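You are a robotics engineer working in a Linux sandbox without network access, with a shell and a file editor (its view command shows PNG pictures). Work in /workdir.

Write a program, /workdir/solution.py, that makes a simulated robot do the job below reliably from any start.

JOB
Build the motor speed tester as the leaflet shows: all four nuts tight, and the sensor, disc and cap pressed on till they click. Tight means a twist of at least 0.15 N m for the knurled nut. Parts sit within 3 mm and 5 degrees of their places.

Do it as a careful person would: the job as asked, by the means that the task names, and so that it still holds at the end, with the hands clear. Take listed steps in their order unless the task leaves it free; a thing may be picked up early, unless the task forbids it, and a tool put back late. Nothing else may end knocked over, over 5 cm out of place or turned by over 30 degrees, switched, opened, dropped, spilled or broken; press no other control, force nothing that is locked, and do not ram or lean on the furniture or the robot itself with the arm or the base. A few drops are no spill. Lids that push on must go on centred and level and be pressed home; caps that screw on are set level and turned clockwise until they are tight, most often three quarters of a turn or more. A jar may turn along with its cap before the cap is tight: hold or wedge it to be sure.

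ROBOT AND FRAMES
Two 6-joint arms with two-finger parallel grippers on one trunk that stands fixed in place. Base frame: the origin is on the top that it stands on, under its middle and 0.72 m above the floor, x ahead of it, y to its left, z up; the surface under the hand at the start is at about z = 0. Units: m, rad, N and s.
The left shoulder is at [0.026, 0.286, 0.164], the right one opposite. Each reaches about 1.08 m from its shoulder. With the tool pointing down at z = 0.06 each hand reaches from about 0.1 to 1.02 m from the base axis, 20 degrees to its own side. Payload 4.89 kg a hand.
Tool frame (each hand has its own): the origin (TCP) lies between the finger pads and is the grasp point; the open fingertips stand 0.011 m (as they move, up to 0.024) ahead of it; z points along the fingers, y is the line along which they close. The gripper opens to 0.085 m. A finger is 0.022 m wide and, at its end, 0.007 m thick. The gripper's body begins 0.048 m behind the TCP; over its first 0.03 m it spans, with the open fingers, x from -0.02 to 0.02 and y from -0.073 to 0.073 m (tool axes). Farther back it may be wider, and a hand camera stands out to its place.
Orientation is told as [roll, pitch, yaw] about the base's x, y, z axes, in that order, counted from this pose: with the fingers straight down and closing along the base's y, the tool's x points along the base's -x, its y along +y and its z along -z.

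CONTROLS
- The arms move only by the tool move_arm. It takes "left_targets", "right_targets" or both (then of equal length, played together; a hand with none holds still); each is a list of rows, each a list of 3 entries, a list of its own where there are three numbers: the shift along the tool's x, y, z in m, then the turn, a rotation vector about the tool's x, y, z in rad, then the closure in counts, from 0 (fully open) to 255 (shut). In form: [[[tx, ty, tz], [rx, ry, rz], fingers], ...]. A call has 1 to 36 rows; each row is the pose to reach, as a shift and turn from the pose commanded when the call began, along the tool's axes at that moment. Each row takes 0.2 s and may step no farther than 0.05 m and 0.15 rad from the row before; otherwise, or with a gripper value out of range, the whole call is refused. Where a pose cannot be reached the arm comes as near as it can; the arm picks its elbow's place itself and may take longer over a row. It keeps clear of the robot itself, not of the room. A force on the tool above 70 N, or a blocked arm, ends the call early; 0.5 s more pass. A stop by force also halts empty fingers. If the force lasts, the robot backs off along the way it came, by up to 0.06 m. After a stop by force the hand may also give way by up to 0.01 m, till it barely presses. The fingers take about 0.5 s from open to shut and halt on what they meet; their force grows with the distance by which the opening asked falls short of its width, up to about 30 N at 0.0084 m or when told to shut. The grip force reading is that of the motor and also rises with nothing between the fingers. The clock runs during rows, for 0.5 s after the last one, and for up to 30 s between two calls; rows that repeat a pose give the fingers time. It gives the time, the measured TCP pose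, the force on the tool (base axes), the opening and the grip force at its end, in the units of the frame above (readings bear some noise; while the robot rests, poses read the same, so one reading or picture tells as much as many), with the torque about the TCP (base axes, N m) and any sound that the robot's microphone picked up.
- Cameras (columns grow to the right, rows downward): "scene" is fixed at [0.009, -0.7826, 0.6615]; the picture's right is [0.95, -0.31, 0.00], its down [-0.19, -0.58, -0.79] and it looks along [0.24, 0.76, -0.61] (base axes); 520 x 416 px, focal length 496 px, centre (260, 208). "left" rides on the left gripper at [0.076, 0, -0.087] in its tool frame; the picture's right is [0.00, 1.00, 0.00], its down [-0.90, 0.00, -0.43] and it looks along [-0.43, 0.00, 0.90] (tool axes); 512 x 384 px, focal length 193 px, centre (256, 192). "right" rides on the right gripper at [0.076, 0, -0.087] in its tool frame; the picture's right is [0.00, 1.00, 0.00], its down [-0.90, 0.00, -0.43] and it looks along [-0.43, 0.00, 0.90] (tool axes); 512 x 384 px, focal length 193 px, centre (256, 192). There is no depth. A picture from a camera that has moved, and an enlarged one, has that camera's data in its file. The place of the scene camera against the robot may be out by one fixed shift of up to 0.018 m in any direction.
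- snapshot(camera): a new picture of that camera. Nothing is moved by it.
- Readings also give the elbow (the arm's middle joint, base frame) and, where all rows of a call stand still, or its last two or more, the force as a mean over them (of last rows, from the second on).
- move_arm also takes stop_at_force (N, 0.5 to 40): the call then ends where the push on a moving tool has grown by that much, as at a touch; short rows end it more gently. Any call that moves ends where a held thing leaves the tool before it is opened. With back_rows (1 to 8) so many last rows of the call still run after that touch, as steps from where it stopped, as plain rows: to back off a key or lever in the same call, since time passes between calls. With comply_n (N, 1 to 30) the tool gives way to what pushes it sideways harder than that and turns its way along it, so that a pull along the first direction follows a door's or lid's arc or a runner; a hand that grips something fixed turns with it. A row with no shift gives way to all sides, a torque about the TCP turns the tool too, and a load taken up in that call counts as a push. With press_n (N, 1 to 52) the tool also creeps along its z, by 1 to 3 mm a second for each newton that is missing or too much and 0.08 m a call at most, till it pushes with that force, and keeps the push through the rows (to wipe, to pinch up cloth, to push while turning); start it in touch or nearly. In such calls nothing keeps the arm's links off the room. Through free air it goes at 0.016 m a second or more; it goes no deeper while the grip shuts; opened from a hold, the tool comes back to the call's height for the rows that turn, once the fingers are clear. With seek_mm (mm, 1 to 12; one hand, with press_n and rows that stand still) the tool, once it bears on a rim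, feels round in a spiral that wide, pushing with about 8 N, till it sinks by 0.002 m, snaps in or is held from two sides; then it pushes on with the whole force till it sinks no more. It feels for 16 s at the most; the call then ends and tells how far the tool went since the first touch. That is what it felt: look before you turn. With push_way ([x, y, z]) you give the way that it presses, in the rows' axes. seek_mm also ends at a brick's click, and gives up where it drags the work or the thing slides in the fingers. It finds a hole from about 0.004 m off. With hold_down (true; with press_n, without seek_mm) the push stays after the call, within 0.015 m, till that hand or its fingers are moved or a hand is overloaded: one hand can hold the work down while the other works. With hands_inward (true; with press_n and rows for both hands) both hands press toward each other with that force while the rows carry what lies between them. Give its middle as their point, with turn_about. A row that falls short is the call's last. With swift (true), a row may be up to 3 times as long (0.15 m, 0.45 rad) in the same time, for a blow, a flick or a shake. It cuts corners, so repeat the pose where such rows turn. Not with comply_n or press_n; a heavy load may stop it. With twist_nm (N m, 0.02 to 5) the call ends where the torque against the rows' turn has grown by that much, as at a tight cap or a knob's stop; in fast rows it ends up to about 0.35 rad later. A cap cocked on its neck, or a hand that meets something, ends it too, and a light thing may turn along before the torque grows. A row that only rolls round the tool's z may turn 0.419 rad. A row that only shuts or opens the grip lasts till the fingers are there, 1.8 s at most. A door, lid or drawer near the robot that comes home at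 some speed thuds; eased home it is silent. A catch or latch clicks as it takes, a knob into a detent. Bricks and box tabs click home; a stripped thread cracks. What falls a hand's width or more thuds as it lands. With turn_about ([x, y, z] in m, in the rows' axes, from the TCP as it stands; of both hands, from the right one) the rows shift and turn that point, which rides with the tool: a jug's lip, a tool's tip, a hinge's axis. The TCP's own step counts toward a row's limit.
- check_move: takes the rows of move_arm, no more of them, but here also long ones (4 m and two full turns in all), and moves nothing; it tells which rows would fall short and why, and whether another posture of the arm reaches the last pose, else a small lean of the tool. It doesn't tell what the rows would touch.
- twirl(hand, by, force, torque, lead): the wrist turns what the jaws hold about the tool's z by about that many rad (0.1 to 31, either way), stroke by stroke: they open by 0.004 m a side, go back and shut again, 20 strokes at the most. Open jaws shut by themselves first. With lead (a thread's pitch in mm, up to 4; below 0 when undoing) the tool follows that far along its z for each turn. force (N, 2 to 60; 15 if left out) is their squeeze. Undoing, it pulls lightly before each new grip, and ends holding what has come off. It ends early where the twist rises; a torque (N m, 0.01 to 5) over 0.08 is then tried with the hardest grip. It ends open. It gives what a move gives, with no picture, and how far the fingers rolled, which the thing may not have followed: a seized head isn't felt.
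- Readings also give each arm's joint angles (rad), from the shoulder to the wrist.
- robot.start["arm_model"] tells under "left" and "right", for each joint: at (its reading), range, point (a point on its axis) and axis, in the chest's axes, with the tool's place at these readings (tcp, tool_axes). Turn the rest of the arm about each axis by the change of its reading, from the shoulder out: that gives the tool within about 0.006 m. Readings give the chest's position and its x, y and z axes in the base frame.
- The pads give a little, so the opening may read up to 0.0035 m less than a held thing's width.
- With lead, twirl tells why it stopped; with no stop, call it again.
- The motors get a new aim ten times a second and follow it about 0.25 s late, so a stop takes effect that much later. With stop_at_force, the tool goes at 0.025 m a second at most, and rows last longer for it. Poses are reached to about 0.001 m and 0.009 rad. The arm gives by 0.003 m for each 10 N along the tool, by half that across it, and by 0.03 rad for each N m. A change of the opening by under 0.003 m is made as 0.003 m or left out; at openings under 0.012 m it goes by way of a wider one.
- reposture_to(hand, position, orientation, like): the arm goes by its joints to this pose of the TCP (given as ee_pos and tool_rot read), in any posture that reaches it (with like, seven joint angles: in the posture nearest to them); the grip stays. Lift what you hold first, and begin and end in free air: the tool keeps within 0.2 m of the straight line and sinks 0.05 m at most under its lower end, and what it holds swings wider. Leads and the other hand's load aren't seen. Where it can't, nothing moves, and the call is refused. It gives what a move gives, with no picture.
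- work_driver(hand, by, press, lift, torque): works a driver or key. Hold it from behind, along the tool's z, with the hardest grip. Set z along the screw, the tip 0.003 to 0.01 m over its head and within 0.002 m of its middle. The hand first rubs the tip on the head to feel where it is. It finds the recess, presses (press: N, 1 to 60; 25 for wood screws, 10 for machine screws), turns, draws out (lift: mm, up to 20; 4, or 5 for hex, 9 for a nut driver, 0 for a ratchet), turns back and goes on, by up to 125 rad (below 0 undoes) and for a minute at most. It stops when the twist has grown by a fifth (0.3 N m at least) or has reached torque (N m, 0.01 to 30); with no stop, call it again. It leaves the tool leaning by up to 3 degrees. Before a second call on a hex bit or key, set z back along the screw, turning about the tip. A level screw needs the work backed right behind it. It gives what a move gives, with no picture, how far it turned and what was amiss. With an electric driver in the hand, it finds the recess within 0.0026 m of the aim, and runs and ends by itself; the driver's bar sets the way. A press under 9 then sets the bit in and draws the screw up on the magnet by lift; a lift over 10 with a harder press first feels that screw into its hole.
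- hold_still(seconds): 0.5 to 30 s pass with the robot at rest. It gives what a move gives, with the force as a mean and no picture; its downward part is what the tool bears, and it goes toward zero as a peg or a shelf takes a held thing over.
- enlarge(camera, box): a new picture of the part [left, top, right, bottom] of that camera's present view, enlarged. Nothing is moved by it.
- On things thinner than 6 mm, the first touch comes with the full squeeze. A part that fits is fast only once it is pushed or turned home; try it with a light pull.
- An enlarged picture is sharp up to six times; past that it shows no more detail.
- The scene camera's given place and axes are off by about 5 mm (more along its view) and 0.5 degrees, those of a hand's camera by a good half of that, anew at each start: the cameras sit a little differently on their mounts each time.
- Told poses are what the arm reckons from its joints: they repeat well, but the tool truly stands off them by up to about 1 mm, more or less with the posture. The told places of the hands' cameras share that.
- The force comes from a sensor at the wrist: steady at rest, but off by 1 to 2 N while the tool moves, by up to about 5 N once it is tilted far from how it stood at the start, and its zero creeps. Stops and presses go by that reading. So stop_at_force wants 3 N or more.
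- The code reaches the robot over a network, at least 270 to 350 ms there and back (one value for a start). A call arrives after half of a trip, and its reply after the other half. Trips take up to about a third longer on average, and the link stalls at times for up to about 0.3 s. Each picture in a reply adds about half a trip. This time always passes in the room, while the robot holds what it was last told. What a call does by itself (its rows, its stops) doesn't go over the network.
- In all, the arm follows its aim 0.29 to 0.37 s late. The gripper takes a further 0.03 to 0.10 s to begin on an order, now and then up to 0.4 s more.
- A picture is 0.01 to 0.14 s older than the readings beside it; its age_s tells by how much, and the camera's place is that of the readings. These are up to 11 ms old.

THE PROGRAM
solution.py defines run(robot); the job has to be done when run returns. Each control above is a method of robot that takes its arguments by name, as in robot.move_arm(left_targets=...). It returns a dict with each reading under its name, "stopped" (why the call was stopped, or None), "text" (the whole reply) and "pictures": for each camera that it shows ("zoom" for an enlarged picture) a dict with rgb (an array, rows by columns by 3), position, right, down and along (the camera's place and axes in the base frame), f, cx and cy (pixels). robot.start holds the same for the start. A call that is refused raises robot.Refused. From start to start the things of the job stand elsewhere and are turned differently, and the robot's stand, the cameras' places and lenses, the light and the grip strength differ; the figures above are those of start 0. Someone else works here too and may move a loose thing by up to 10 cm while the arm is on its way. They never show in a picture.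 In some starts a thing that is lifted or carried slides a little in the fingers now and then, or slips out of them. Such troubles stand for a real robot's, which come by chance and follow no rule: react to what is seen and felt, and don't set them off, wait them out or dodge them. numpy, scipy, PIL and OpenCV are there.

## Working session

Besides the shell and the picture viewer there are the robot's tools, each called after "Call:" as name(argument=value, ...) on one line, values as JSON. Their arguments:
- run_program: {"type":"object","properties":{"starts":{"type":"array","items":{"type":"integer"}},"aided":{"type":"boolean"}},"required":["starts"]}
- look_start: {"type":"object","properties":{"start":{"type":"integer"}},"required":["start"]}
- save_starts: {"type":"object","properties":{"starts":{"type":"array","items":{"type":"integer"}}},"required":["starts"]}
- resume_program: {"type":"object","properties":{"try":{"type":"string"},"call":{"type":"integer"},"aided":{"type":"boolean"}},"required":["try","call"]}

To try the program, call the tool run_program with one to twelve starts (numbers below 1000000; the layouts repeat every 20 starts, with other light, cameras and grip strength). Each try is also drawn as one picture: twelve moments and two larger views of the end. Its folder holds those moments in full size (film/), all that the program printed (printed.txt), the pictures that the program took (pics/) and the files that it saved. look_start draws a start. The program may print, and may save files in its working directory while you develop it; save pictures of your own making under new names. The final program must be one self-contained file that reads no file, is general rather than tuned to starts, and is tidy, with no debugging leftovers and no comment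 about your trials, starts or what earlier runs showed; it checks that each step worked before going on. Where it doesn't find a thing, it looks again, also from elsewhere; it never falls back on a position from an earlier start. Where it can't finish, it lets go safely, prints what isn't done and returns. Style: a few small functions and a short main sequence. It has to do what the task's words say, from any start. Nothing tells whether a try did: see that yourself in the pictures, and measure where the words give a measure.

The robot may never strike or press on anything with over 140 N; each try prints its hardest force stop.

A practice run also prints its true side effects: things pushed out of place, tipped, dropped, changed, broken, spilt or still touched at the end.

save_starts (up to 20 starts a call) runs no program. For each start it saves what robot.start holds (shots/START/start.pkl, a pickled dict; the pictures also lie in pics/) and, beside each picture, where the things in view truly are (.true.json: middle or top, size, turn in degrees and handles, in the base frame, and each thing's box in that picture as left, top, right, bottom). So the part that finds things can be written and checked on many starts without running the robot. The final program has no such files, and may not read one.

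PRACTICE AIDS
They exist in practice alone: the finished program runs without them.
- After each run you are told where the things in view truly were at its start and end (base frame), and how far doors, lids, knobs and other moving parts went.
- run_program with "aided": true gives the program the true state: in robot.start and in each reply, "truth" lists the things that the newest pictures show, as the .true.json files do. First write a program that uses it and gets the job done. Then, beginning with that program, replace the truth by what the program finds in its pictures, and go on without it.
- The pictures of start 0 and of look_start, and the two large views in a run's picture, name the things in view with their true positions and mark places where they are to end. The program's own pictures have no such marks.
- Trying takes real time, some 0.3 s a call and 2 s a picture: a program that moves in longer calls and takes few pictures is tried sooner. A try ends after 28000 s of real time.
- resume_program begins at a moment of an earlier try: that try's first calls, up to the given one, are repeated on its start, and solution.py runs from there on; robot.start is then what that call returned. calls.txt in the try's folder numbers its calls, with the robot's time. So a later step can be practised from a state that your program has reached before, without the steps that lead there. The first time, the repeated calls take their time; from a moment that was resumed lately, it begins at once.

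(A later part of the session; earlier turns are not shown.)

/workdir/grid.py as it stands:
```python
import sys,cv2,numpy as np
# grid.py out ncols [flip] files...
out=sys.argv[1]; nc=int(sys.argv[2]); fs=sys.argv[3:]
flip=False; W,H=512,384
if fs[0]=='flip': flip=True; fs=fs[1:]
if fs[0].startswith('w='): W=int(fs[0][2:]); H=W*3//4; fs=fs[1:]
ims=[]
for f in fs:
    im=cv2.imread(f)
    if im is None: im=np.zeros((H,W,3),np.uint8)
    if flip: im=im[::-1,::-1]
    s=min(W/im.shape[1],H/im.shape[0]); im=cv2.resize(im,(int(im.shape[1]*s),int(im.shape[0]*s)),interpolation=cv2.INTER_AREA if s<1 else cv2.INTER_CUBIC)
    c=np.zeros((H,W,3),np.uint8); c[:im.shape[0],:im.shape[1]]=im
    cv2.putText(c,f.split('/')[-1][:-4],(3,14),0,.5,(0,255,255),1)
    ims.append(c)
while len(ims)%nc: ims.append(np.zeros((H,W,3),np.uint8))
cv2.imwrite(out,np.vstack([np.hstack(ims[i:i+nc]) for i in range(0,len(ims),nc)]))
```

Call:
run_program(starts=[40,41,42,43,44,45,46,47,48,49], aided=true)

```text
start 40: the program ran to its end; ended at 67 s after 47 calls; force stops 0; side effects: none; picture: runs/011_start40/film.png
truly, at the start (base frame, m): steel base middle [0.167, 0.124, 0.06], turned 106.0 degrees; square post middle [0.356, 0.036, 0.053], turned -89.0 degrees; square post middle [0.4, 0.038, 0.053], turned -89.0 degrees; square post middle [0.357, -0.008, 0.053], turned -89.0 degrees; square post middle [0.401, -0.006, 0.053], turned -89.0 degrees; top plate middle [0.485, 0.184, 0.008], turned -5.0 degrees; test motor middle [0.377, -0.212, 0.059], turned 37.0 degrees; speed sensor middle [0.494, -0.361, 0.01], turned -110.0 degrees; striped disc middle [0.33, -0.347, 0.009], turned -29.0 degrees; knurled nut middle [0.353, 0.202, 0.007], turned 56.0 degrees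; knurled nut middle [0.156, -0.156, 0.007], turned 149.0 degrees; knurled nut middle [0.203, -0.023, 0.007], turned -130.0 degrees; knurled nut middle [0.338, 0.149, 0.007], turned 88.0 degrees; speed tester leaflet middle [0.626, -0.1, 0.133], turned -90.0 degrees; fuse middle [0.491, -0.508, 0.016], turned -90.0 degrees; relay middle [0.419, -0.462, 0.013], turned -90.0 degrees
truly, at the end (base frame, m): steel base middle [0.167, 0.124, 0.06], turned 106.0 degrees; square post middle [0.356, 0.036, 0.053], turned -89.0 degrees; square post middle [0.4, 0.038, 0.053], turned -89.0 degrees; square post middle [0.357, -0.008, 0.053], turned -89.0 degrees; square post middle [0.401, -0.006, 0.053], turned -89.0 degrees; top plate middle [0.485, 0.184, 0.008], turned -5.0 degrees; speed sensor middle [0.494, -0.361, 0.01], turned -110.0 degrees; knurled nut middle [0.353, 0.202, 0.007], turned 56.0 degrees; knurled nut middle [0.156, -0.156, 0.007], turned 149.0 degrees; knurled nut middle [0.203, -0.023, 0.007], turned -130.0 degrees; knurled nut middle [0.338, 0.149, 0.007], turned 88.0 degrees; orange patch lead middle [0.396, 0.32, 0.002]; orange banana plug middle [0.279, 0.305, 0.006], turned -90.0 degrees; orange banana plug middle [0.279, 0.335, 0.006], turned -90.0 degrees; green patch lead middle [0.371, 0.384, 0.003]; green banana plug middle [0.279, 0.369, 0.006], turned -90.0 degrees
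mat -0.08499999999999897
speed sensor [-0.145  0.278] [-0.145, -0.042, 0.0, 1.808, 1.763, 1.571, -0.276] [0.044, -0.4109, 0.5889] [ 0.043 -0.417  0.589]
striped disc [-0.164  0.427] [-0.164, -0.476, 0.0, 2.124, 1.648, 1.567, -0.426] [-0.1309, -0.381, 0.542] [-0.133 -0.388  0.542]
shaft cap [0.384 0.593] [0.386, -0.757, 0.0, 2.231, 1.475, 1.573, -0.592] [-0.213, -0.523, 0.4731] [-0.211 -0.529  0.473]
test motor [0.262 0.321] [0.262, -0.195, 0.0, 1.943, 1.749, 1.574, -0.321] [-0.0209, -0.4351, 0.5809] [-0.02  -0.441  0.581]
knurled nut [0.796 0.426] [0.798, -0.469, 0.0, 2.119, 1.648, 1.569, -0.422] [-0.0791, -0.553, 0.5429] [-0.075 -0.558  0.543]
knurled nut [0.933 0.287] [0.934, -0.086, 0.0, 1.85, 1.763, 1.569, -0.288] [0.033, -0.445, 0.588] [ 0.039 -0.449  0.588]
square post [0.709 0.23 ] [0.709, 0.201, 0.0, 1.543, 1.74, 1.574, -0.23] [0.12, -0.359, 0.5799] [ 0.124 -0.365  0.581]
steel base [ 1.073 -0.792] [1.073, 0.178, 0.0, 1.574, 1.752, 1.574, 0.792] [0.0899, -0.3512, 0.5819] [ 0.096 -0.354  0.582]
knurled nut [0.92  0.199] [0.92, 0.426, 0.0, 1.246, 1.676, 1.574, -0.199] [0.1609, -0.276, 0.551] [ 0.166 -0.28   0.551]
top plate [0.815 0.667] [0.815, 0.705, 0.0, 0.805, 1.511, 1.571, -0.667] [0.2442, -0.2151, 0.4879] [ 0.249 -0.22   0.488]
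knurled nut [0.946 0.186] [0.946, 0.567, 0.0, 1.031, 1.6, 1.567, -0.187] [0.188, -0.231, 0.522] [ 0.194 -0.235  0.523]

start 41: the program crashed; ended at 9 s after 2 calls; force stops 0; side effects: none; picture: runs/011_start41/film.png
truly, at the start (base frame, m): steel base middle [0.265, 0.457, 0.06], turned -16.0 degrees; square post middle [0.383, 0.703, 0.053], turned -121.0 degrees; square post middle [0.42, 0.68, 0.053], turned -121.0 degrees; square post middle [0.36, 0.665, 0.053], turned -121.0 degrees; square post middle [0.397, 0.642, 0.053], turned -121.0 degrees; top plate middle [0.474, 0.412, 0.019], turned 87.0 degrees; test motor middle [0.315, 0.205, 0.059], turned -12.0 degrees; speed sensor middle [0.261, 0.275, 0.01], turned 178.0 degrees; striped disc middle [0.349, 0.309, 0.009], turned -91.0 degrees; shaft cap middle [0.387, 0.209, 0.01], turned -166.0 degrees; knurled nut middle [0.19, 0.669, 0.007], turned -8.0 degrees; knurled nut middle [0.215, 0.766, 0.007], turned 110.0 degrees; knurled nut middle [0.218, 0.602, 0.007], turned 34.0 degrees; knurled nut middle [0.309, 0.564, 0.007], turned -15.0 degrees; relay middle [0.367, 0.084, 0.013], turned -90.0 degrees; fuse middle [0.455, 0.092, 0.016], turned -90.0 degrees
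truly, at the end (base frame, m): steel base middle [0.265, 0.457, 0.06], turned -16.0 degrees; square post middle [0.383, 0.703, 0.053], turned -121.0 degrees; square post middle [0.42, 0.68, 0.053], turned -121.0 degrees; square post middle [0.36, 0.665, 0.053], turned -121.0 degrees; square post middle [0.397, 0.642, 0.053], turned -121.0 degrees; top plate middle [0.474, 0.412, 0.019], turned 87.0 degrees; test motor middle [0.315, 0.205, 0.059], turned -12.0 degrees; speed sensor middle [0.261, 0.275, 0.01], turned 178.0 degrees; striped disc middle [0.349, 0.309, 0.009], turned -91.0 degrees; shaft cap middle [0.387, 0.209, 0.01], turned -166.0 degrees; knurled nut middle [0.19, 0.669, 0.007], turned -8.0 degrees; knurled nut middle [0.215, 0.766, 0.007], turned 110.0 degrees; knurled nut middle [0.218, 0.602, 0.007], turned 34.0 degrees; knurled nut middle [0.309, 0.564, 0.007], turned -15.0 degrees; speed tester leaflet middle [0.639, 0.564, 0.133], turned -90.0 degrees; plate rest middle [0.486, 0.442, 0.006], turned -82.0 degrees
mat 0.5000000000000016
Traceback (most recent call last):
  File "solution.py", line 202, in run
    Arm(robot,'right' if yc>0 else 'left').stand_aside()
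    ~~~~~~~~~~~~~~~~~~~~~~~~~~~~~~~~~~~~~~~~~~~~~~~~~~^^
  File "solution.py", line 184, in stand_aside
    self.travel(pose(x, y, 0.35, bearing))
    ~~~~~~~~~~~^^^^^^^^^^^^^^^^^^^^^^^^^^^
  File "solution.py", line 179, in travel
    raise Failed(f"the arm did not get there: {self.reply['stopped']}")
<run_path>.Failed: the arm did not get there: None

start 42: the program ran to its end; ended at 73 s after 47 calls; force stops 0; side effects: none; picture: runs/011_start42/film.png
truly, at the start (base frame, m): steel base middle [0.252, -0.086, 0.06], turned 129.0 degrees; square post middle [0.358, 0.12, 0.053], turned -53.0 degrees; square post middle [0.393, 0.146, 0.053], turned -53.0 degrees; square post middle [0.384, 0.085, 0.053], turned -53.0 degrees; square post middle [0.42, 0.111, 0.053], turned -53.0 degrees; top plate middle [0.47, -0.1, 0.02], turned -90.0 degrees; test motor middle [0.438, -0.333, 0.059], turned 170.0 degrees; speed sensor middle [0.31, -0.23, 0.01], turned -101.0 degrees; striped disc middle [0.288, -0.357, 0.009], turned 4.0 degrees; shaft cap middle [0.439, -0.402, 0.01], turned -180.0 degrees; knurled nut middle [0.209, 0.09, 0.007], turned 63.0 degrees; knurled nut middle [0.403, -0.064, 0.007], turned -166.0 degrees; knurled nut middle [0.498, 0.055, 0.007], turned -26.0 degrees; knurled nut middle [0.286, 0.25, 0.007], turned -65.0 degrees; control board leaflet middle [0.626, -0.69, 0.133], turned -90.0 degrees; fuse middle [0.491, -0.508, 0.016], turned -90.0 degrees
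truly, at the end (base frame, m): steel base middle [0.252, -0.086, 0.06], turned 129.0 degrees; square post middle [0.358, 0.12, 0.053], turned -53.0 degrees; square post middle [0.393, 0.146, 0.053], turned -53.0 degrees; square post middle [0.384, 0.085, 0.053], turned -53.0 degrees; square post middle [0.42, 0.111, 0.053], turned -53.0 degrees; top plate middle [0.47, -0.1, 0.02], turned -90.0 degrees; test motor middle [0.438, -0.333, 0.059], turned 170.0 degrees; striped disc middle [0.288, -0.357, 0.009], turned 4.0 degrees; shaft cap middle [0.439, -0.402, 0.01], turned -180.0 degrees; knurled nut middle [0.209, 0.09, 0.007], turned 63.0 degrees; knurled nut middle [0.403, -0.064, 0.007], turned -166.0 degrees; knurled nut middle [0.498, 0.055, 0.007], turned -26.0 degrees; knurled nut middle [0.286, 0.25, 0.007], turned -65.0 degrees; orange banana plug middle [0.279, 0.305, 0.006], turned -90.0 degrees; orange banana plug middle [0.279, 0.335, 0.006], turned -90.0 degrees; green banana plug middle [0.279, 0.369, 0.006], turned -90.0 degrees
mat -0.07999999999999896
shaft cap [-0.272  0.326] [-0.272, -0.195, 0.0, 1.943, 1.751, 1.569, -0.325] [-0.0171, -0.3911, 0.581] [-0.019 -0.398  0.581]
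striped disc [-0.223  0.488] [-0.223, -0.609, 0.0, 2.18, 1.571, 1.573, -0.489] [-0.1761, -0.3589, 0.513] [-0.177 -0.366  0.513]
test motor [-0.088  0.32 ] [-0.087, -0.171, 0.0, 1.923, 1.752, 1.569, -0.319] [-0.0111, -0.407, 0.5828] [-0.012 -0.414  0.583]
speed sensor [0.271 0.378] [0.271, -0.372, 0.0, 2.065, 1.691, 1.573, -0.379] [-0.0909, -0.4542, 0.5601] [-0.089 -0.461  0.56 ]
top plate [ 0.369 -0.369] [0.368, 0.133, 0.0, 1.627, 1.758, 1.567, 0.368] [0.1101, -0.393, 0.585] [ 0.113 -0.4    0.585]
steel base [ 0.694 -0.013] [0.693, -0.185, 0.0, 1.936, 1.749, 1.573, 0.014] [-0.0049, -0.4651, 0.582] [ 0.    -0.47   0.582]
knurled nut [0.553 0.247] [0.553, 0.094, 0.0, 1.669, 1.758, 1.573, -0.246] [0.09, -0.393, 0.5871] [ 0.094 -0.399  0.587]
knurled nut [0.63  0.197] [0.63, 0.457, 0.0, 1.199, 1.66, 1.569, -0.197] [0.2069, -0.3041, 0.5461] [ 0.212 -0.309  0.545]
knurled nut [1.052 0.236] [1.052, 0.18, 0.0, 1.573, 1.752, 1.571, -0.236] [0.0921, -0.35, 0.582] [ 0.098 -0.354  0.582]
square post [0.822 0.199] [0.822, 0.415, 0.0, 1.258, 1.674, 1.576, -0.199] [0.1721, -0.2897, 0.5528] [ 0.177 -0.294  0.553]
knurled nut [1.067 0.176] [1.068, 0.628, 0.0, 0.932, 1.557, 1.574, -0.175] [0.174, -0.198, 0.5079] [ 0.18  -0.202  0.508]

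start 43: the program ran to its end; ended at 68 s after 47 calls; force stops 0; side effects: none; picture: runs/011_start43/film.png
truly, at the start (base frame, m): steel base middle [0.219, -0.085, 0.06], turned -77.0 degrees; square post middle [0.373, -0.02, 0.053], turned -72.0 degrees; square post middle [0.414, -0.006, 0.053], turned -72.0 degrees; square post middle [0.386, -0.061, 0.053], turned -72.0 degrees; square post middle [0.428, -0.048, 0.053], turned -72.0 degrees; top plate middle [0.479, -0.197, 0.02], turned -90.0 degrees; test motor middle [0.363, -0.485, 0.059], turned -174.0 degrees; speed sensor middle [0.223, -0.48, 0.01], turned 178.0 degrees; striped disc middle [0.36, -0.352, 0.009], turned 49.0 degrees; shaft cap middle [0.491, -0.426, 0.01], turned 139.0 degrees; knurled nut middle [0.351, -0.191, 0.007], turned -63.0 degrees; knurled nut middle [0.294, -0.234, 0.007], turned -11.0 degrees; knurled nut middle [0.272, 0.093, 0.007], turned -161.0 degrees; knurled nut middle [0.463, 0.098, 0.007], turned 17.0 degrees; motor driver middle [0.315, -0.562, 0.012], turned -90.0 degrees; motor driver middle [0.367, -0.562, 0.012], turned -90.0 degrees
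truly, at the end (base frame, m): steel base middle [0.219, -0.085, 0.06], turned -77.0 degrees; square post middle [0.373, -0.02, 0.053], turned -72.0 degrees; square post middle [0.414, -0.006, 0.053], turned -72.0 degrees; square post middle [0.386, -0.061, 0.053], turned -72.0 degrees; square post middle [0.428, -0.048, 0.053], turned -72.0 degrees; top plate middle [0.479, -0.197, 0.02], turned -90.0 degrees; striped disc middle [0.36, -0.352, 0.009], turned 49.0 degrees; shaft cap middle [0.491, -0.426, 0.01], turned 139.0 degrees; knurled nut middle [0.351, -0.191, 0.007], turned -63.0 degrees; knurled nut middle [0.294, -0.234, 0.007], turned -11.0 degrees; knurled nut middle [0.272, 0.093, 0.007], turned -161.0 degrees; knurled nut middle [0.463, 0.098, 0.007], turned 17.0 degrees; orange patch lead middle [0.396, 0.22, 0.002]; peg board middle [0.4, -0.034, 0.013], turned -72.0 degrees; green patch lead middle [0.371, 0.284, 0.003]; orange banana plug middle [0.279, 0.205, 0.006], turned -90.0 degrees
mat -0.18999999999999906
test motor [-0.597  0.388] [-0.597, -0.382, 0.0, 2.073, 1.688, 1.573, -0.387] [-0.0671, -0.3248, 0.558] [-0.071 -0.331  0.558]
speed sensor [-0.943  0.591] [-0.944, -0.759, 0.0, 2.231, 1.477, 1.573, -0.592] [-0.106, -0.1792, 0.4722] [-0.112 -0.183  0.472]
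shaft cap [-0.3    0.281] [-0.3, -0.061, 0.0, 1.827, 1.765, 1.567, -0.281] [0.037, -0.406, 0.588] [ 0.035 -0.412  0.588]
striped disc [-0.163  0.388] [-0.164, -0.391, 0.0, 2.077, 1.686, 1.574, -0.389] [-0.099, -0.3869, 0.5569] [-0.1   -0.394  0.557]
knurled nut [0.271 0.399] [0.272, -0.419, 0.0, 2.093, 1.674, 1.569, -0.398] [-0.1079, -0.4599, 0.552] [-0.106 -0.466  0.552]
top plate [ 0.183 -0.181] [0.183, 0.031, 0.0, 1.737, 1.77, 1.569, 0.182] [0.0719, -0.411, 0.589] [ 0.073 -0.418  0.589]
knurled nut [0.338 0.331] [0.339, -0.218, 0.0, 1.962, 1.744, 1.569, -0.33] [-0.0291, -0.4439, 0.5791] [-0.026 -0.45   0.579]
steel base [ 0.698 -0.469] [0.698, -0.26, 0.0, 1.991, 1.733, 1.571, 0.469] [-0.0279, -0.4851, 0.5748] [-0.024 -0.49   0.575]
square post [0.607 0.241] [0.607, 0.14, 0.0, 1.62, 1.759, 1.571, -0.241] [0.104, -0.3809, 0.5849] [ 0.108 -0.386  0.585]
knurled nut [0.951 0.222] [0.951, 0.237, 0.0, 1.501, 1.737, 1.567, -0.222] [0.1119, -0.3348, 0.577] [ 0.118 -0.339  0.577]
knurled nut [0.718 0.195] [0.717, 0.485, 0.0, 1.157, 1.646, 1.569, -0.195] [0.2051, -0.2841, 0.5399] [ 0.209 -0.29   0.54 ]

start 44: the program ran to its end; ended at 70 s after 47 calls; force stops 0; side effects: none; picture: runs/011_start44/film.png
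truly, at the start (base frame, m): steel base middle [0.175, -0.154, 0.06], turned 174.0 degrees; square post middle [0.362, 0.118, 0.053], turned -74.0 degrees; square post middle [0.405, 0.129, 0.053], turned -74.0 degrees; square post middle [0.374, 0.075, 0.053], turned -74.0 degrees; square post middle [0.416, 0.087, 0.053], turned -74.0 degrees; top plate middle [0.415, -0.117, 0.02], turned -88.0 degrees; test motor middle [0.473, -0.379, 0.059], turned -74.0 degrees; speed sensor middle [0.445, -0.281, 0.01], turned -73.0 degrees; striped disc middle [0.236, -0.306, 0.009], turned -180.0 degrees; knurled nut middle [0.223, 0.018, 0.007], turned 27.0 degrees; knurled nut middle [0.277, 0.069, 0.007], turned -136.0 degrees; knurled nut middle [0.23, 0.104, 0.007], turned 176.0 degrees; knurled nut middle [0.307, 0.231, 0.007], turned 111.0 degrees; control board leaflet middle [0.576, -0.69, 0.133], turned -90.0 degrees; speed tester leaflet middle [0.586, -0.112, 0.133], turned -90.0 degrees; fuse middle [0.441, -0.508, 0.016], turned -90.0 degrees
truly, at the end (base frame, m): steel base middle [0.175, -0.154, 0.06], turned 174.0 degrees; square post middle [0.362, 0.118, 0.053], turned -74.0 degrees; square post middle [0.405, 0.129, 0.053], turned -74.0 degrees; square post middle [0.374, 0.075, 0.053], turned -74.0 degrees; square post middle [0.416, 0.087, 0.053], turned -74.0 degrees; top plate middle [0.415, -0.117, 0.02], turned -88.0 degrees; test motor middle [0.473, -0.379, 0.059], turned -74.0 degrees; speed sensor middle [0.445, -0.281, 0.01], turned -73.0 degrees; striped disc middle [0.236, -0.306, 0.009], turned -180.0 degrees; knurled nut middle [0.223, 0.018, 0.007], turned 27.0 degrees; knurled nut middle [0.277, 0.069, 0.007], turned -136.0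 degrees; knurled nut middle [0.23, 0.104, 0.007], turned 176.0 degrees; knurled nut middle [0.307, 0.231, 0.007], turned 111.0 degrees; orange patch lead middle [0.346, 0.32, 0.002]; orange banana plug middle [0.229, 0.305, 0.006], turned -90.0 degrees; orange banana plug middle [0.229, 0.335, 0.006], turned -90.0 degrees
mat -0.08499999999999897
test motor [-0.196  0.29 ] [-0.195, -0.101, 0.0, 1.862, 1.759, 1.571, -0.291] [0.0189, -0.4051, 0.5871] [ 0.018 -0.412  0.587]
shaft cap [0.439 0.598] [0.438, -0.757, 0.0, 2.231, 1.473, 1.571, -0.599] [-0.2071, -0.5379, 0.4731] [-0.204 -0.544  0.473]
striped disc [0.027 0.551] [0.026, -0.7, 0.0, 2.215, 1.517, 1.574, -0.552] [-0.2139, -0.42, 0.4891] [-0.213 -0.428  0.489]
speed sensor [0.047 0.3  ] [0.047, -0.12, 0.0, 1.88, 1.763, 1.573, -0.3] [0.009, -0.4151, 0.5862] [ 0.009 -0.422  0.586]
steel base [0.789 0.674] [0.789, -0.452, 0.0, 2.11, 1.662, 1.567, -0.675] [-0.0759, -0.547, 0.5461] [-0.071 -0.552  0.546]
top plate [ 0.379 -0.346] [0.379, 0.002, 0.0, 1.766, 1.77, 1.569, 0.346] [0.0578, -0.4131, 0.589] [ 0.06  -0.42   0.589]
knurled nut [0.952 0.261] [0.953, 0.026, 0.0, 1.74, 1.765, 1.574, -0.262] [0.0611, -0.407, 0.5889] [ 0.067 -0.411  0.589]
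knurled nut [0.919 0.233] [0.92, 0.188, 0.0, 1.559, 1.745, 1.567, -0.232] [0.103, -0.3521, 0.5811] [ 0.108 -0.356  0.581]
square post [0.804 0.206] [0.803, 0.386, 0.0, 1.3, 1.688, 1.567, -0.206] [0.166, -0.3001, 0.5581] [ 0.171 -0.304  0.557]
knurled nut [1.03  0.227] [1.03, 0.223, 0.0, 1.518, 1.745, 1.569, -0.225] [0.1029, -0.3351, 0.578] [ 0.108 -0.339  0.578]
knurled nut [1.026 0.183] [1.026, 0.592, 0.0, 0.99, 1.585, 1.571, -0.183] [0.1769, -0.2129, 0.5169] [ 0.183 -0.217  0.516]

start 45: the program crashed; ended at 3 s after 1 calls; force stops 1, the hardest at 70 N; side effects: none; picture: runs/011_start45/film.png
truly, at the start (base frame, m): steel base middle [0.331, 0.467, 0.06], turned -96.0 degrees; square post middle [0.373, 0.762, 0.053], turned -108.0 degrees; square post middle [0.415, 0.748, 0.053], turned -108.0 degrees; square post middle [0.36, 0.72, 0.053], turned -108.0 degrees; square post middle [0.402, 0.706, 0.053], turned -108.0 degrees; top plate middle [0.461, 0.528, 0.019], turned 90.0 degrees; test motor middle [0.477, 0.275, 0.059], turned -148.0 degrees; speed sensor middle [0.172, 0.385, 0.01], turned 153.0 degrees; striped disc middle [0.368, 0.253, 0.009], turned 84.0 degrees; shaft cap middle [0.19, 0.316, 0.01], turned -67.0 degrees; knurled nut middle [0.173, 0.584, 0.007], turned -107.0 degrees; knurled nut middle [0.451, 0.648, 0.007], turned -157.0 degrees; knurled nut middle [0.297, 0.632, 0.007], turned 56.0 degrees; knurled nut middle [0.245, 0.601, 0.007], turned 38.0 degrees; control board leaflet middle [0.626, -0.09, 0.133], turned -90.0 degrees; fuse middle [0.491, 0.092, 0.016], turned -90.0 degrees
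truly, at the end (base frame, m): steel base middle [0.331, 0.467, 0.06], turned -96.0 degrees; square post middle [0.373, 0.762, 0.053], turned -108.0 degrees; square post middle [0.415, 0.748, 0.053], turned -108.0 degrees; square post middle [0.36, 0.72, 0.053], turned -108.0 degrees; square post middle [0.402, 0.706, 0.053], turned -108.0 degrees; top plate middle [0.461, 0.528, 0.019], turned 90.0 degrees; test motor middle [0.477, 0.275, 0.059], turned -148.0 degrees; speed sensor middle [0.172, 0.385, 0.01], turned 153.0 degrees; striped disc middle [0.368, 0.253, 0.009], turned 84.0 degrees; shaft cap middle [0.19, 0.316, 0.01], turned -67.0 degrees; knurled nut middle [0.173, 0.584, 0.007], turned -107.0 degrees; knurled nut middle [0.451, 0.648, 0.007], turned -157.0 degrees; knurled nut middle [0.297, 0.632, 0.007], turned 56.0 degrees; knurled nut middle [0.245, 0.601, 0.007], turned 38.0 degrees; plate rest middle [0.48, 0.502, 0.006], turned -84.0 degrees; control board leaflet middle [0.626, -0.09, 0.133], turned -90.0 degrees
mat 0.48500000000000154
Traceback (most recent call last):
  File "solution.py", line 202, in run
    Arm(robot,'right' if yc>0 else 'left').stand_aside()
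    ~~~~~~~~~~~~~~~~~~~~~~~~~~~~~~~~~~~~~~~~~~~~~~~~~~^^
  File "solution.py", line 184, in stand_aside
    self.travel(pose(x, y, 0.35, bearing))
    ~~~~~~~~~~~^^^^^^^^^^^^^^^^^^^^^^^^^^^
  File "solution.py", line 179, in travel
    raise Failed(f"the arm did not get there: {self.reply['stopped']}")
<run_path>.Failed: the arm did not get there: stopped in row 12 (right hand): the force on the tool passed its limit at 70 N (the readings are from after the stop); the commanded pose is now the measured one

start 46: the program crashed; ended at 3 s after 1 calls; force stops 1, the hardest at 70 N; side effects: none; picture: runs/011_start46/film.png
truly, at the start (base frame, m): steel base middle [0.296, 0.517, 0.06], turned -84.0 degrees; square post middle [0.38, 0.755, 0.053], turned -97.0 degrees; square post middle [0.423, 0.749, 0.053], turned -97.0 degrees; square post middle [0.374, 0.712, 0.053], turned -97.0 degrees; square post middle [0.418, 0.706, 0.053], turned -97.0 degrees; top plate middle [0.142, 0.728, 0.008], turned 102.0 degrees; test motor middle [0.379, 0.325, 0.059], turned 82.0 degrees; speed sensor middle [0.168, 0.311, 0.01], turned 68.0 degrees; striped disc middle [0.27, 0.312, 0.009], turned -89.0 degrees; shaft cap middle [0.199, 0.415, 0.01], turned 96.0 degrees; knurled nut middle [0.311, 0.847, 0.007], turned -35.0 degrees; knurled nut middle [0.369, 0.837, 0.007], turned -90.0 degrees; knurled nut middle [0.421, 0.642, 0.007], turned -138.0 degrees; knurled nut middle [0.321, 0.708, 0.007], turned 135.0 degrees; control board leaflet middle [0.576, -0.04, 0.133], turned -90.0 degrees; fuse middle [0.441, 0.142, 0.016], turned -90.0 degrees
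truly, at the end (base frame, m): steel base middle [0.296, 0.517, 0.06], turned -84.0 degrees; square post middle [0.38, 0.755, 0.053], turned -97.0 degrees; square post middle [0.423, 0.749, 0.053], turned -97.0 degrees; square post middle [0.374, 0.712, 0.053], turned -97.0 degrees; square post middle [0.418, 0.706, 0.053], turned -97.0 degrees; top plate middle [0.142, 0.728, 0.008], turned 102.0 degrees; test motor middle [0.379, 0.325, 0.059], turned 82.0 degrees; speed sensor middle [0.168, 0.311, 0.01], turned 68.0 degrees; striped disc middle [0.27, 0.312, 0.009], turned -89.0 degrees; shaft cap middle [0.199, 0.415, 0.01], turned 96.0 degrees; knurled nut middle [0.311, 0.847, 0.007], turned -35.0 degrees; knurled nut middle [0.369, 0.837, 0.007], turned -90.0 degrees; knurled nut middle [0.421, 0.642, 0.007], turned -138.0 degrees; knurled nut middle [0.321, 0.708, 0.007], turned 135.0 degrees; orange banana plug middle [0.229, 0.955, 0.006], turned -90.0 degrees; orange banana plug middle [0.229, 0.985, 0.006], turned -90.0 degrees
mat 0.5600000000000016
Traceback (most recent call last):
  File "solution.py", line 202, in run
    Arm(robot,'right' if yc>0 else 'left').stand_aside()
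    ~~~~~~~~~~~~~~~~~~~~~~~~~~~~~~~~~~~~~~~~~~~~~~~~~~^^
  File "solution.py", line 184, in stand_aside
    self.travel(pose(x, y, 0.35, bearing))
    ~~~~~~~~~~~^^^^^^^^^^^^^^^^^^^^^^^^^^^
  File "solution.py", line 179, in travel
    raise Failed(f"the arm did not get there: {self.reply['stopped']}")
<run_path>.Failed: the arm did not get there: stopped in row 13 (right hand): the force on the tool passed its limit at 70 N (the readings are from after the stop); the commanded pose is now the measured one

start 47: the program ran to its end; ended at 69 s after 47 calls; force stops 0; side effects: none; picture: runs/011_start47/film.png
truly, at the start (base frame, m): steel base middle [0.362, -0.123, 0.06], turned -92.0 degrees; square post middle [0.336, 0.129, 0.053], turned -125.0 degrees; square post middle [0.373, 0.104, 0.053], turned -125.0 degrees; square post middle [0.311, 0.093, 0.053], turned -125.0 degrees; square post middle [0.348, 0.068, 0.053], turned -125.0 degrees; top plate middle [0.249, -0.072, 0.008], turned 89.0 degrees; test motor middle [0.594, -0.378, 0.059], turned -80.0 degrees; speed sensor middle [0.475, -0.204, 0.01], turned -121.0 degrees; striped disc middle [0.348, -0.334, 0.009], turned -97.0 degrees; shaft cap middle [0.203, -0.237, 0.01], turned 92.0 degrees; knurled nut middle [0.21, 0.067, 0.007], turned 176.0 degrees; knurled nut middle [0.473, 0.026, 0.007], turned 37.0 degrees; knurled nut middle [0.514, 0.17, 0.007], turned -8.0 degrees; knurled nut middle [0.207, 0.143, 0.007], turned -110.0 degrees; speed tester leaflet middle [0.619, -0.096, 0.133], turned -89.0 degrees; fuse middle [0.491, -0.508, 0.016], turned -90.0 degrees
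truly, at the end (base frame, m): steel base middle [0.362, -0.123, 0.06], turned -92.0 degrees; square post middle [0.336, 0.129, 0.053], turned -125.0 degrees; square post middle [0.373, 0.104, 0.053], turned -125.0 degrees; square post middle [0.311, 0.093, 0.053], turned -125.0 degrees; square post middle [0.348, 0.068, 0.053], turned -125.0 degrees; top plate middle [0.249, -0.072, 0.008], turned 89.0 degrees; test motor middle [0.594, -0.378, 0.059], turned -80.0 degrees; speed sensor middle [0.475, -0.204, 0.01], turned -121.0 degrees; striped disc middle [0.348, -0.334, 0.009], turned -97.0 degrees; knurled nut middle [0.21, 0.067, 0.007], turned 176.0 degrees; knurled nut middle [0.473, 0.026, 0.007], turned 37.0 degrees; knurled nut middle [0.514, 0.17, 0.007], turned -8.0 degrees; knurled nut middle [0.207, 0.143, 0.007], turned -110.0 degrees; orange patch lead middle [0.396, 0.32, 0.002]; peg board middle [0.342, 0.099, 0.013], turned -125.0 degrees; green patch lead middle [0.371, 0.384, 0.003]
mat -0.08499999999999897
test motor [-0.157  0.234] [-0.157, 0.178, 0.0, 1.496, 1.674, 1.569, -0.234] [0.1351, -0.4251, 0.582] [ 0.134 -0.432  0.582]
striped disc [-0.109  0.393] [-0.108, -0.414, 0.0, 2.089, 1.674, 1.569, -0.393] [-0.1089, -0.3949, 0.553] [-0.109 -0.401  0.553]
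shaft cap [0.404 0.504] [0.405, -0.625, 0.0, 2.189, 1.566, 1.571, -0.503] [-0.171, -0.5121, 0.5091] [-0.169 -0.518  0.508]
speed sensor [0.22  0.263] [0.22, 0.028, 0.0, 1.74, 1.768, 1.576, -0.264] [0.0701, -0.411, 0.589] [ 0.072 -0.417  0.589]
steel base [ 0.406 -0.443] [0.405, -0.115, 0.0, 1.876, 1.763, 1.569, 0.443] [0.0121, -0.4331, 0.5861] [ 0.015 -0.439  0.586]
top plate [ 0.65  -0.669] [0.649, -0.211, 0.0, 1.955, 1.745, 1.569, 0.668] [-0.0151, -0.4679, 0.5801] [-0.011 -0.474  0.579]
knurled nut [0.619 0.206] [0.618, 0.363, 0.0, 1.335, 1.7, 1.573, -0.208] [0.1791, -0.327, 0.5611] [ 0.183 -0.333  0.561]
knurled nut [1.029 0.242] [1.03, 0.126, 0.0, 1.635, 1.765, 1.571, -0.241] [0.081, -0.3709, 0.5861] [ 0.087 -0.375  0.586]
square post [0.862 0.212] [0.862, 0.321, 0.0, 1.391, 1.71, 1.573, -0.213] [0.142, -0.314, 0.5669] [ 0.148 -0.318  0.567]
knurled nut [1.1   0.219] [1.1, 0.3, 0.0, 1.417, 1.717, 1.569, -0.22] [0.111, -0.305, 0.57] [ 0.117 -0.308  0.57 ]
knurled nut [0.744 0.172] [0.744, 0.745, 0.0, 0.733, 1.478, 1.569, -0.173] [0.267, -0.22, 0.4758] [ 0.272 -0.225  0.476]

start 48: the program crashed; ended at 3 s after 1 calls; force stops 1, the hardest at 70 N; side effects: none; picture: runs/011_start48/film.png
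truly, at the start (base frame, m): steel base middle [0.376, -0.126, 0.06], turned -88.0 degrees; square post middle [0.308, 0.11, 0.053], turned -83.0 degrees; square post middle [0.351, 0.115, 0.053], turned -83.0 degrees; square post middle [0.313, 0.066, 0.053], turned -83.0 degrees; square post middle [0.356, 0.071, 0.053], turned -83.0 degrees; top plate middle [0.194, -0.105, 0.008], turned 57.0 degrees; test motor middle [0.402, -0.321, 0.059], turned -174.0 degrees; speed sensor middle [0.487, -0.218, 0.01], turned -172.0 degrees; striped disc middle [0.221, -0.338, 0.009], turned 44.0 degrees; shaft cap middle [0.381, -0.388, 0.01], turned -141.0 degrees; knurled nut middle [0.414, 0.14, 0.007], turned -161.0 degrees; knurled nut middle [0.49, 0.146, 0.007], turned -82.0 degrees; knurled nut middle [0.321, 0.018, 0.007], turned -94.0 degrees; knurled nut middle [0.171, 0.038, 0.007], turned -109.0 degrees; speed tester leaflet middle [0.626, -0.086, 0.133], turned -89.0 degrees; plate rest middle [0.47, -0.1, 0.006], turned -90.0 degrees
truly, at the end (base frame, m): steel base middle [0.376, -0.126, 0.06], turned -88.0 degrees; square post middle [0.308, 0.11, 0.053], turned -83.0 degrees; square post middle [0.351, 0.115, 0.053], turned -83.0 degrees; square post middle [0.313, 0.066, 0.053], turned -83.0 degrees; square post middle [0.356, 0.071, 0.053], turned -83.0 degrees; top plate middle [0.194, -0.105, 0.008], turned 57.0 degrees; test motor middle [0.402, -0.321, 0.059], turned -174.0 degrees; speed sensor middle [0.487, -0.218, 0.01], turned -172.0 degrees; striped disc middle [0.221, -0.338, 0.009], turned 44.0 degrees; shaft cap middle [0.381, -0.388, 0.01], turned -141.0 degrees; knurled nut middle [0.414, 0.14, 0.007], turned -161.0 degrees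; knurled nut middle [0.49, 0.146, 0.007], turned -82.0 degrees; knurled nut middle [0.321, 0.018, 0.007], turned -94.0 degrees; knurled nut middle [0.171, 0.038, 0.007], turned -109.0 degrees; relay middle [0.419, -0.462, 0.013], turned -90.0 degrees; fuse middle [0.455, -0.508, 0.016], turned -90.0 degrees
mat -0.09499999999999897
Traceback (most recent call last):
  File "solution.py", line 202, in run
    Arm(robot,'right' if yc>0 else 'left').stand_aside()
    ~~~~~~~~~~~~~~~~~~~~~~~~~~~~~~~~~~~~~~~~~~~~~~~~~~^^
  File "solution.py", line 184, in stand_aside
    self.travel(pose(x, y, 0.35, bearing))
    ~~~~~~~~~~~^^^^^^^^^^^^^^^^^^^^^^^^^^^
  File "solution.py", line 179, in travel
    raise Failed(f"the arm did not get there: {self.reply['stopped']}")
<run_path>.Failed: the arm did not get there: stopped in row 12 (left hand): the force on the tool passed its limit at 70 N (the readings are from after the stop); the commanded pose is now the measured one

start 49: the program ran to its end; ended at 67 s after 47 calls; force stops 0; side effects: none; picture: runs/011_start49/film.png
truly, at the start (base frame, m): steel base middle [0.351, -0.13, 0.06], turned -74.0 degrees; square post middle [0.396, 0.112, 0.053], turned -58.0 degrees; square post middle [0.434, 0.135, 0.053], turned -58.0 degrees; square post middle [0.42, 0.075, 0.053], turned -58.0 degrees; square post middle [0.457, 0.098, 0.053], turned -58.0 degrees; top plate middle [0.418, 0.248, 0.008], turned 172.0 degrees; test motor middle [0.522, -0.387, 0.059], turned -129.0 degrees; speed sensor middle [0.437, -0.293, 0.01], turned 171.0 degrees; striped disc middle [0.267, -0.381, 0.009], turned 169.0 degrees; shaft cap middle [0.166, -0.276, 0.01], turned 20.0 degrees; knurled nut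 middle [0.224, -0.01, 0.007], turned -174.0 degrees; knurled nut middle [0.332, 0.076, 0.007], turned 119.0 degrees; knurled nut middle [0.476, 0.192, 0.007], turned 65.0 degrees; knurled nut middle [0.226, -0.165, 0.007], turned 91.0 degrees; speed tester leaflet middle [0.626, -0.106, 0.133], turned -87.0 degrees; peg board middle [0.427, 0.105, 0.013], turned -58.0 degrees
truly, at the end (base frame, m): steel base middle [0.351, -0.13, 0.06], turned -74.0 degrees; square post middle [0.396, 0.112, 0.053], turned -58.0 degrees; square post middle [0.434, 0.135, 0.053], turned -58.0 degrees; square post middle [0.42, 0.075, 0.053], turned -58.0 degrees; square post middle [0.457, 0.098, 0.053], turned -58.0 degrees; top plate middle [0.418, 0.248, 0.008], turned 172.0 degrees; test motor middle [0.522, -0.387, 0.059], turned -129.0 degrees; speed sensor middle [0.437, -0.293, 0.01], turned 171.0 degrees; striped disc middle [0.267, -0.381, 0.009], turned 169.0 degrees; shaft cap middle [0.166, -0.276, 0.01], turned 20.0 degrees; knurled nut middle [0.224, -0.01, 0.007], turned -174.0 degrees; knurled nut middle [0.332, 0.076, 0.007], turned 119.0 degrees; knurled nut middle [0.476, 0.192, 0.007], turned 65.0 degrees; knurled nut middle [0.226, -0.165, 0.007], turned 91.0 degrees; orange patch lead middle [0.396, 0.32, 0.002]; green patch lead middle [0.371, 0.384, 0.003]
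mat -0.08999999999999897
test motor [-0.194  0.262] [-0.194, 0.016, 0.0, 1.751, 1.77, 1.569, -0.262] [0.0681, -0.414, 0.5888] [ 0.067 -0.421  0.589]
striped disc [-0.37   0.558] [-0.367, -0.698, 0.0, 2.21, 1.511, 1.567, -0.557] [-0.193, -0.315, 0.489] [-0.195 -0.321  0.489]
speed sensor [0.02  0.303] [0.019, -0.148, 0.0, 1.906, 1.759, 1.574, -0.304] [-0.0028, -0.414, 0.584] [-0.003 -0.421  0.584]
shaft cap [0.341 0.594] [0.342, -0.754, 0.0, 2.225, 1.47, 1.571, -0.593] [-0.216, -0.5109, 0.474] [-0.214 -0.517  0.474]
knurled nut [0.604 0.396] [0.602, -0.401, 0.0, 2.082, 1.681, 1.573, -0.398] [-0.0811, -0.5081, 0.5549] [-0.076 -0.514  0.555]
steel base [ 0.433 -0.154] [0.433, -0.124, 0.0, 1.883, 1.754, 1.573, 0.154] [0.009, -0.436, 0.5862] [ 0.012 -0.442  0.586]
knurled nut [0.911 0.278] [0.911, -0.037, 0.0, 1.805, 1.768, 1.569, -0.278] [0.0449, -0.428, 0.5888] [ 0.05  -0.433  0.589]
knurled nut [0.851 0.219] [0.85, 0.262, 0.0, 1.47, 1.731, 1.574, -0.22] [0.1269, -0.333, 0.575] [ 0.133 -0.337  0.575]
square post [0.766 0.201] [0.766, 0.445, 0.0, 1.218, 1.663, 1.574, -0.201] [0.1871, -0.2879, 0.5479] [ 0.192 -0.293  0.548]
knurled nut [0.803 0.173] [0.803, 0.728, 0.0, 0.764, 1.496, 1.571, -0.173] [0.2507, -0.212, 0.4809] [ 0.256 -0.217  0.482]
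top plate [0.931 0.498] [0.93, 0.789, 0.0, 0.654, 1.443, 1.571, -0.499] [0.2351, -0.1739, 0.4629] [ 0.24  -0.178  0.463]
```

```bash
cd /workdir; ls runs/011_start45/ runs/011_start45/film; cat runs/011_start41/calls.txt | cut -c1-600; python3 - <<'E'
import pickle
for s in range(20):
    d=pickle.load(open(f'shots/{s}/start.pkl','rb'))
    print(s,d['left_ee_pos'],d['left_tool_rot'],d['right_ee_pos'],d['right_tool_rot'],d['left_joint angles'][0],d['right_joint angles'][0])
E
python3 grid.py pics/g.png 2 w=640 runs/011_start45/film/$(ls runs/011_start45/film | tail -1) runs/011_start48/film/$(ls runs/011_start48/film | tail -1) runs/011_start41/film/$(ls runs/011_start41/film | tail -1) runs/011_start46/film/$(ls runs/011_start46/film | tail -1)
```

```text
runs/011_start45/:
calls.txt
film
film.png
pics
printed.txt
solution.py

runs/011_start45/film:
00_0s.png
01_0s.png
02_0s.png
03_0s.png
04_0s.png
05_0s.png
06_3s.png
07_3s.png
08_3s.png
09_3s.png
10_3s.png
11_3s.png
1 5.2 s move_arm
2 9.2 s move_arm
0 [0.5377, 0.1593, 0.3042] [-0.002, 0.0, -0.002] [0.4902, -0.2731, 0.3035] [0.0, 0.0, 0.0] 0.251 0.03
1 [0.3945, 0.5213, 0.2873] [0.0, 0.0, 0.0] [0.4744, 0.0123, 0.3221] [0.0, -0.002, 0.0] -0.688 0.581
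2 [0.4747, 0.0203, 0.3003] [0.0, -0.002, 0.0] [0.5596, -0.5173, 0.2492] [0.002, 0.002, -0.002] 0.532 -0.459
3 [0.4695, -0.071, 0.2624] [0.0, 0.0, 0.002] [0.3658, -0.5543, 0.3457] [-0.003, -0.002, 0.0] 0.665 -0.827
4 [0.5579, -0.0618, 0.3107] [0.0, -0.002, 0.002] [0.469, -0.5499, 0.3015] [-0.002, -0.002, 0.0] 0.574 -0.625
5 [0.2078, 0.9116, 0.3231] [0.0, 0.0, 0.0] [0.3881, 0.0099, 0.3599] [0.002, 0.0, 0.004] -1.543 0.668
6 [0.2069, 0.9221, 0.3767] [0.0, 0.0, 0.0] [0.388, 0.0204, 0.366] [0.0, 0.0, 0.0] -1.545 0.684
7 [0.5548, 0.0831, 0.3269] [0.0, 0.0, 0.003] [0.5479, -0.3879, 0.2959] [0.0, 0.002, 0.007] 0.372 -0.213
8 [0.5589, -0.0469, 0.3171] [0.0, 0.0, 0.0] [0.5225, -0.5729, 0.3161] [0.0, -0.002, 0.0] 0.555 -0.599
9 [0.4654, 0.0941, 0.3924] [0.0, 0.0, 0.0] [0.5268, -0.4266, 0.297] [0.0, 0.0, 0.0] 0.415 -0.305
10 [0.2593, 0.3978, 0.2723] [0.0, 0.0, 0.0] [0.4678, 0.0823, 0.337] [0.0, 0.0, 0.0] -0.62 0.681
11 [0.5601, 0.0353, 0.2822] [0.0, 0.002, 0.002] [0.465, -0.4226, 0.2644] [0.0, 0.0, 0.0] 0.442 -0.344
12 [0.3098, 0.4678, 0.402] [0.0, 0.0, 0.0] [0.467, 0.0847, 0.3076] [0.0, 0.0, 0.0] -0.745 0.684
13 [0.5564, 0.0723, 0.3647] [0.0, 0.0, 0.002] [0.5645, -0.386, 0.3612] [-0.002, 0.002, -0.001] 0.387 -0.201
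14 [0.2064, 0.9247, 0.2759] [-0.002, 0.0, 0.0] [0.472, 0.05, 0.2461] [0.0, 0.0, 0.002] -1.546 0.635
15 [0.387, -0.0264, 0.3655] [0.0, 0.0, 0.002] [0.518, -0.5503, 0.3106] [0.0, -0.002, 0.002] 0.695 -0.564
16 [0.5588, -0.0483, 0.322] [0.0, 0.0, 0.0] [0.3836, -0.4837, 0.3484] [0.0, 0.0, 0.0] 0.557 -0.614
17 [0.4745, 0.0143, 0.2844] [0.0, 0.0, 0.0] [0.4895, -0.4724, 0.2966] [0.0, 0.0, 0.0] 0.541 -0.438
18 [0.4747, -0.0031, 0.3971] [0.0, 0.0, 0.0] [0.3988, -0.4594, 0.3591] [0.0, 0.001, 0.0] 0.567 -0.52
19 [0.4474, 0.467, 0.3024] [0.0, 0.0, 0.0] [0.3882, 0.0165, 0.3644] [0.0, -0.004, 0.002] -0.471 0.679
```

View /workdir/pics/g.png

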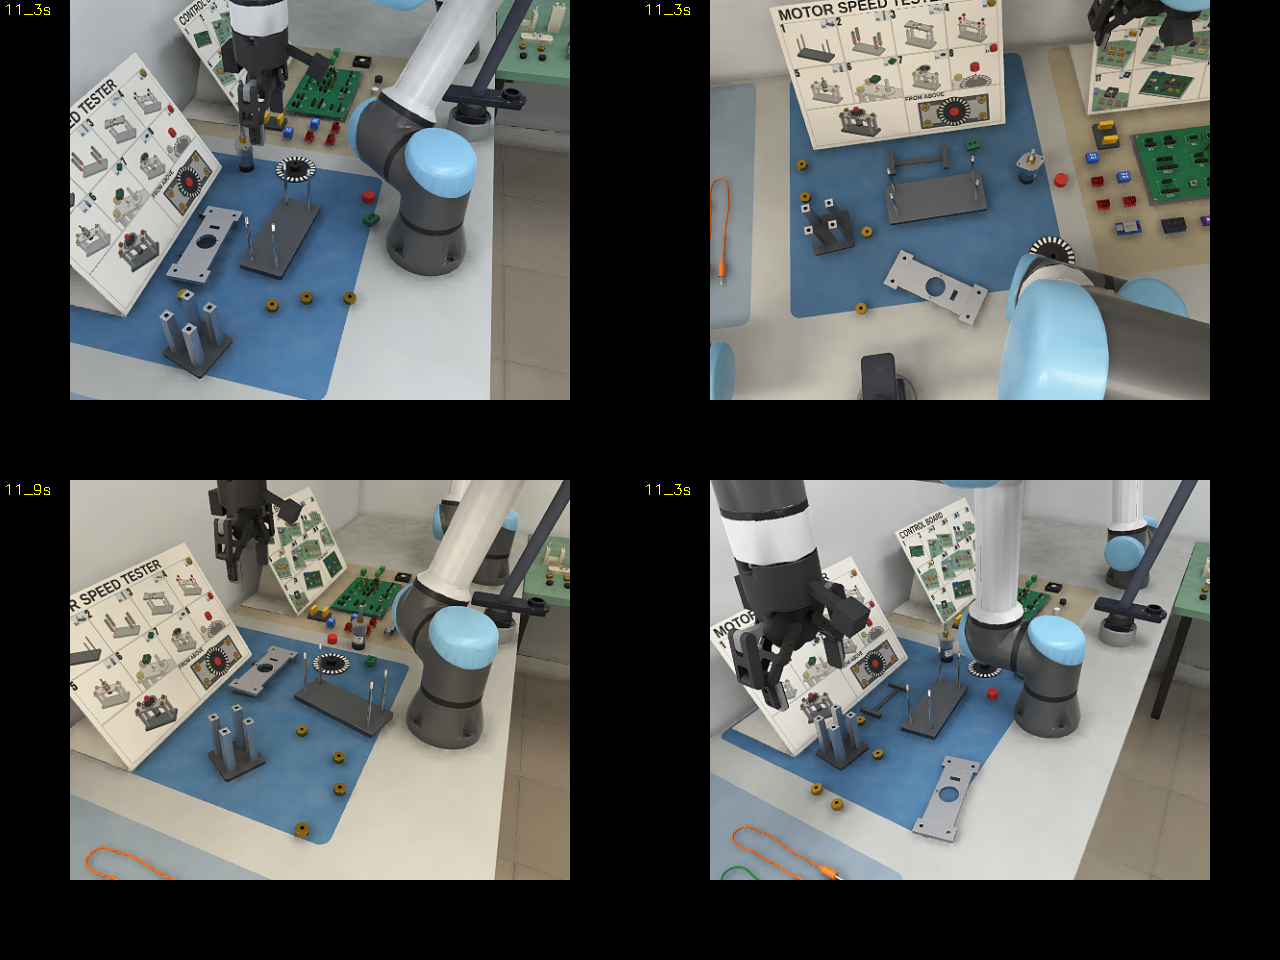

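```bash
cd /workdir; python3 grid.py pics/g.png 3 flip w=480 shots/5/pics/000_right.png shots/6/pics/000_right.png shots/1/pics/000_right.png shots/8/pics/000_left.png shots/8/pics/000_right.png shots/5/pics/000_left.png; ls runs/011_start45/pics
```

```text
000_left.json
000_left.png
000_right.json
000_right.png
000_scene.json
000_scene.png
```

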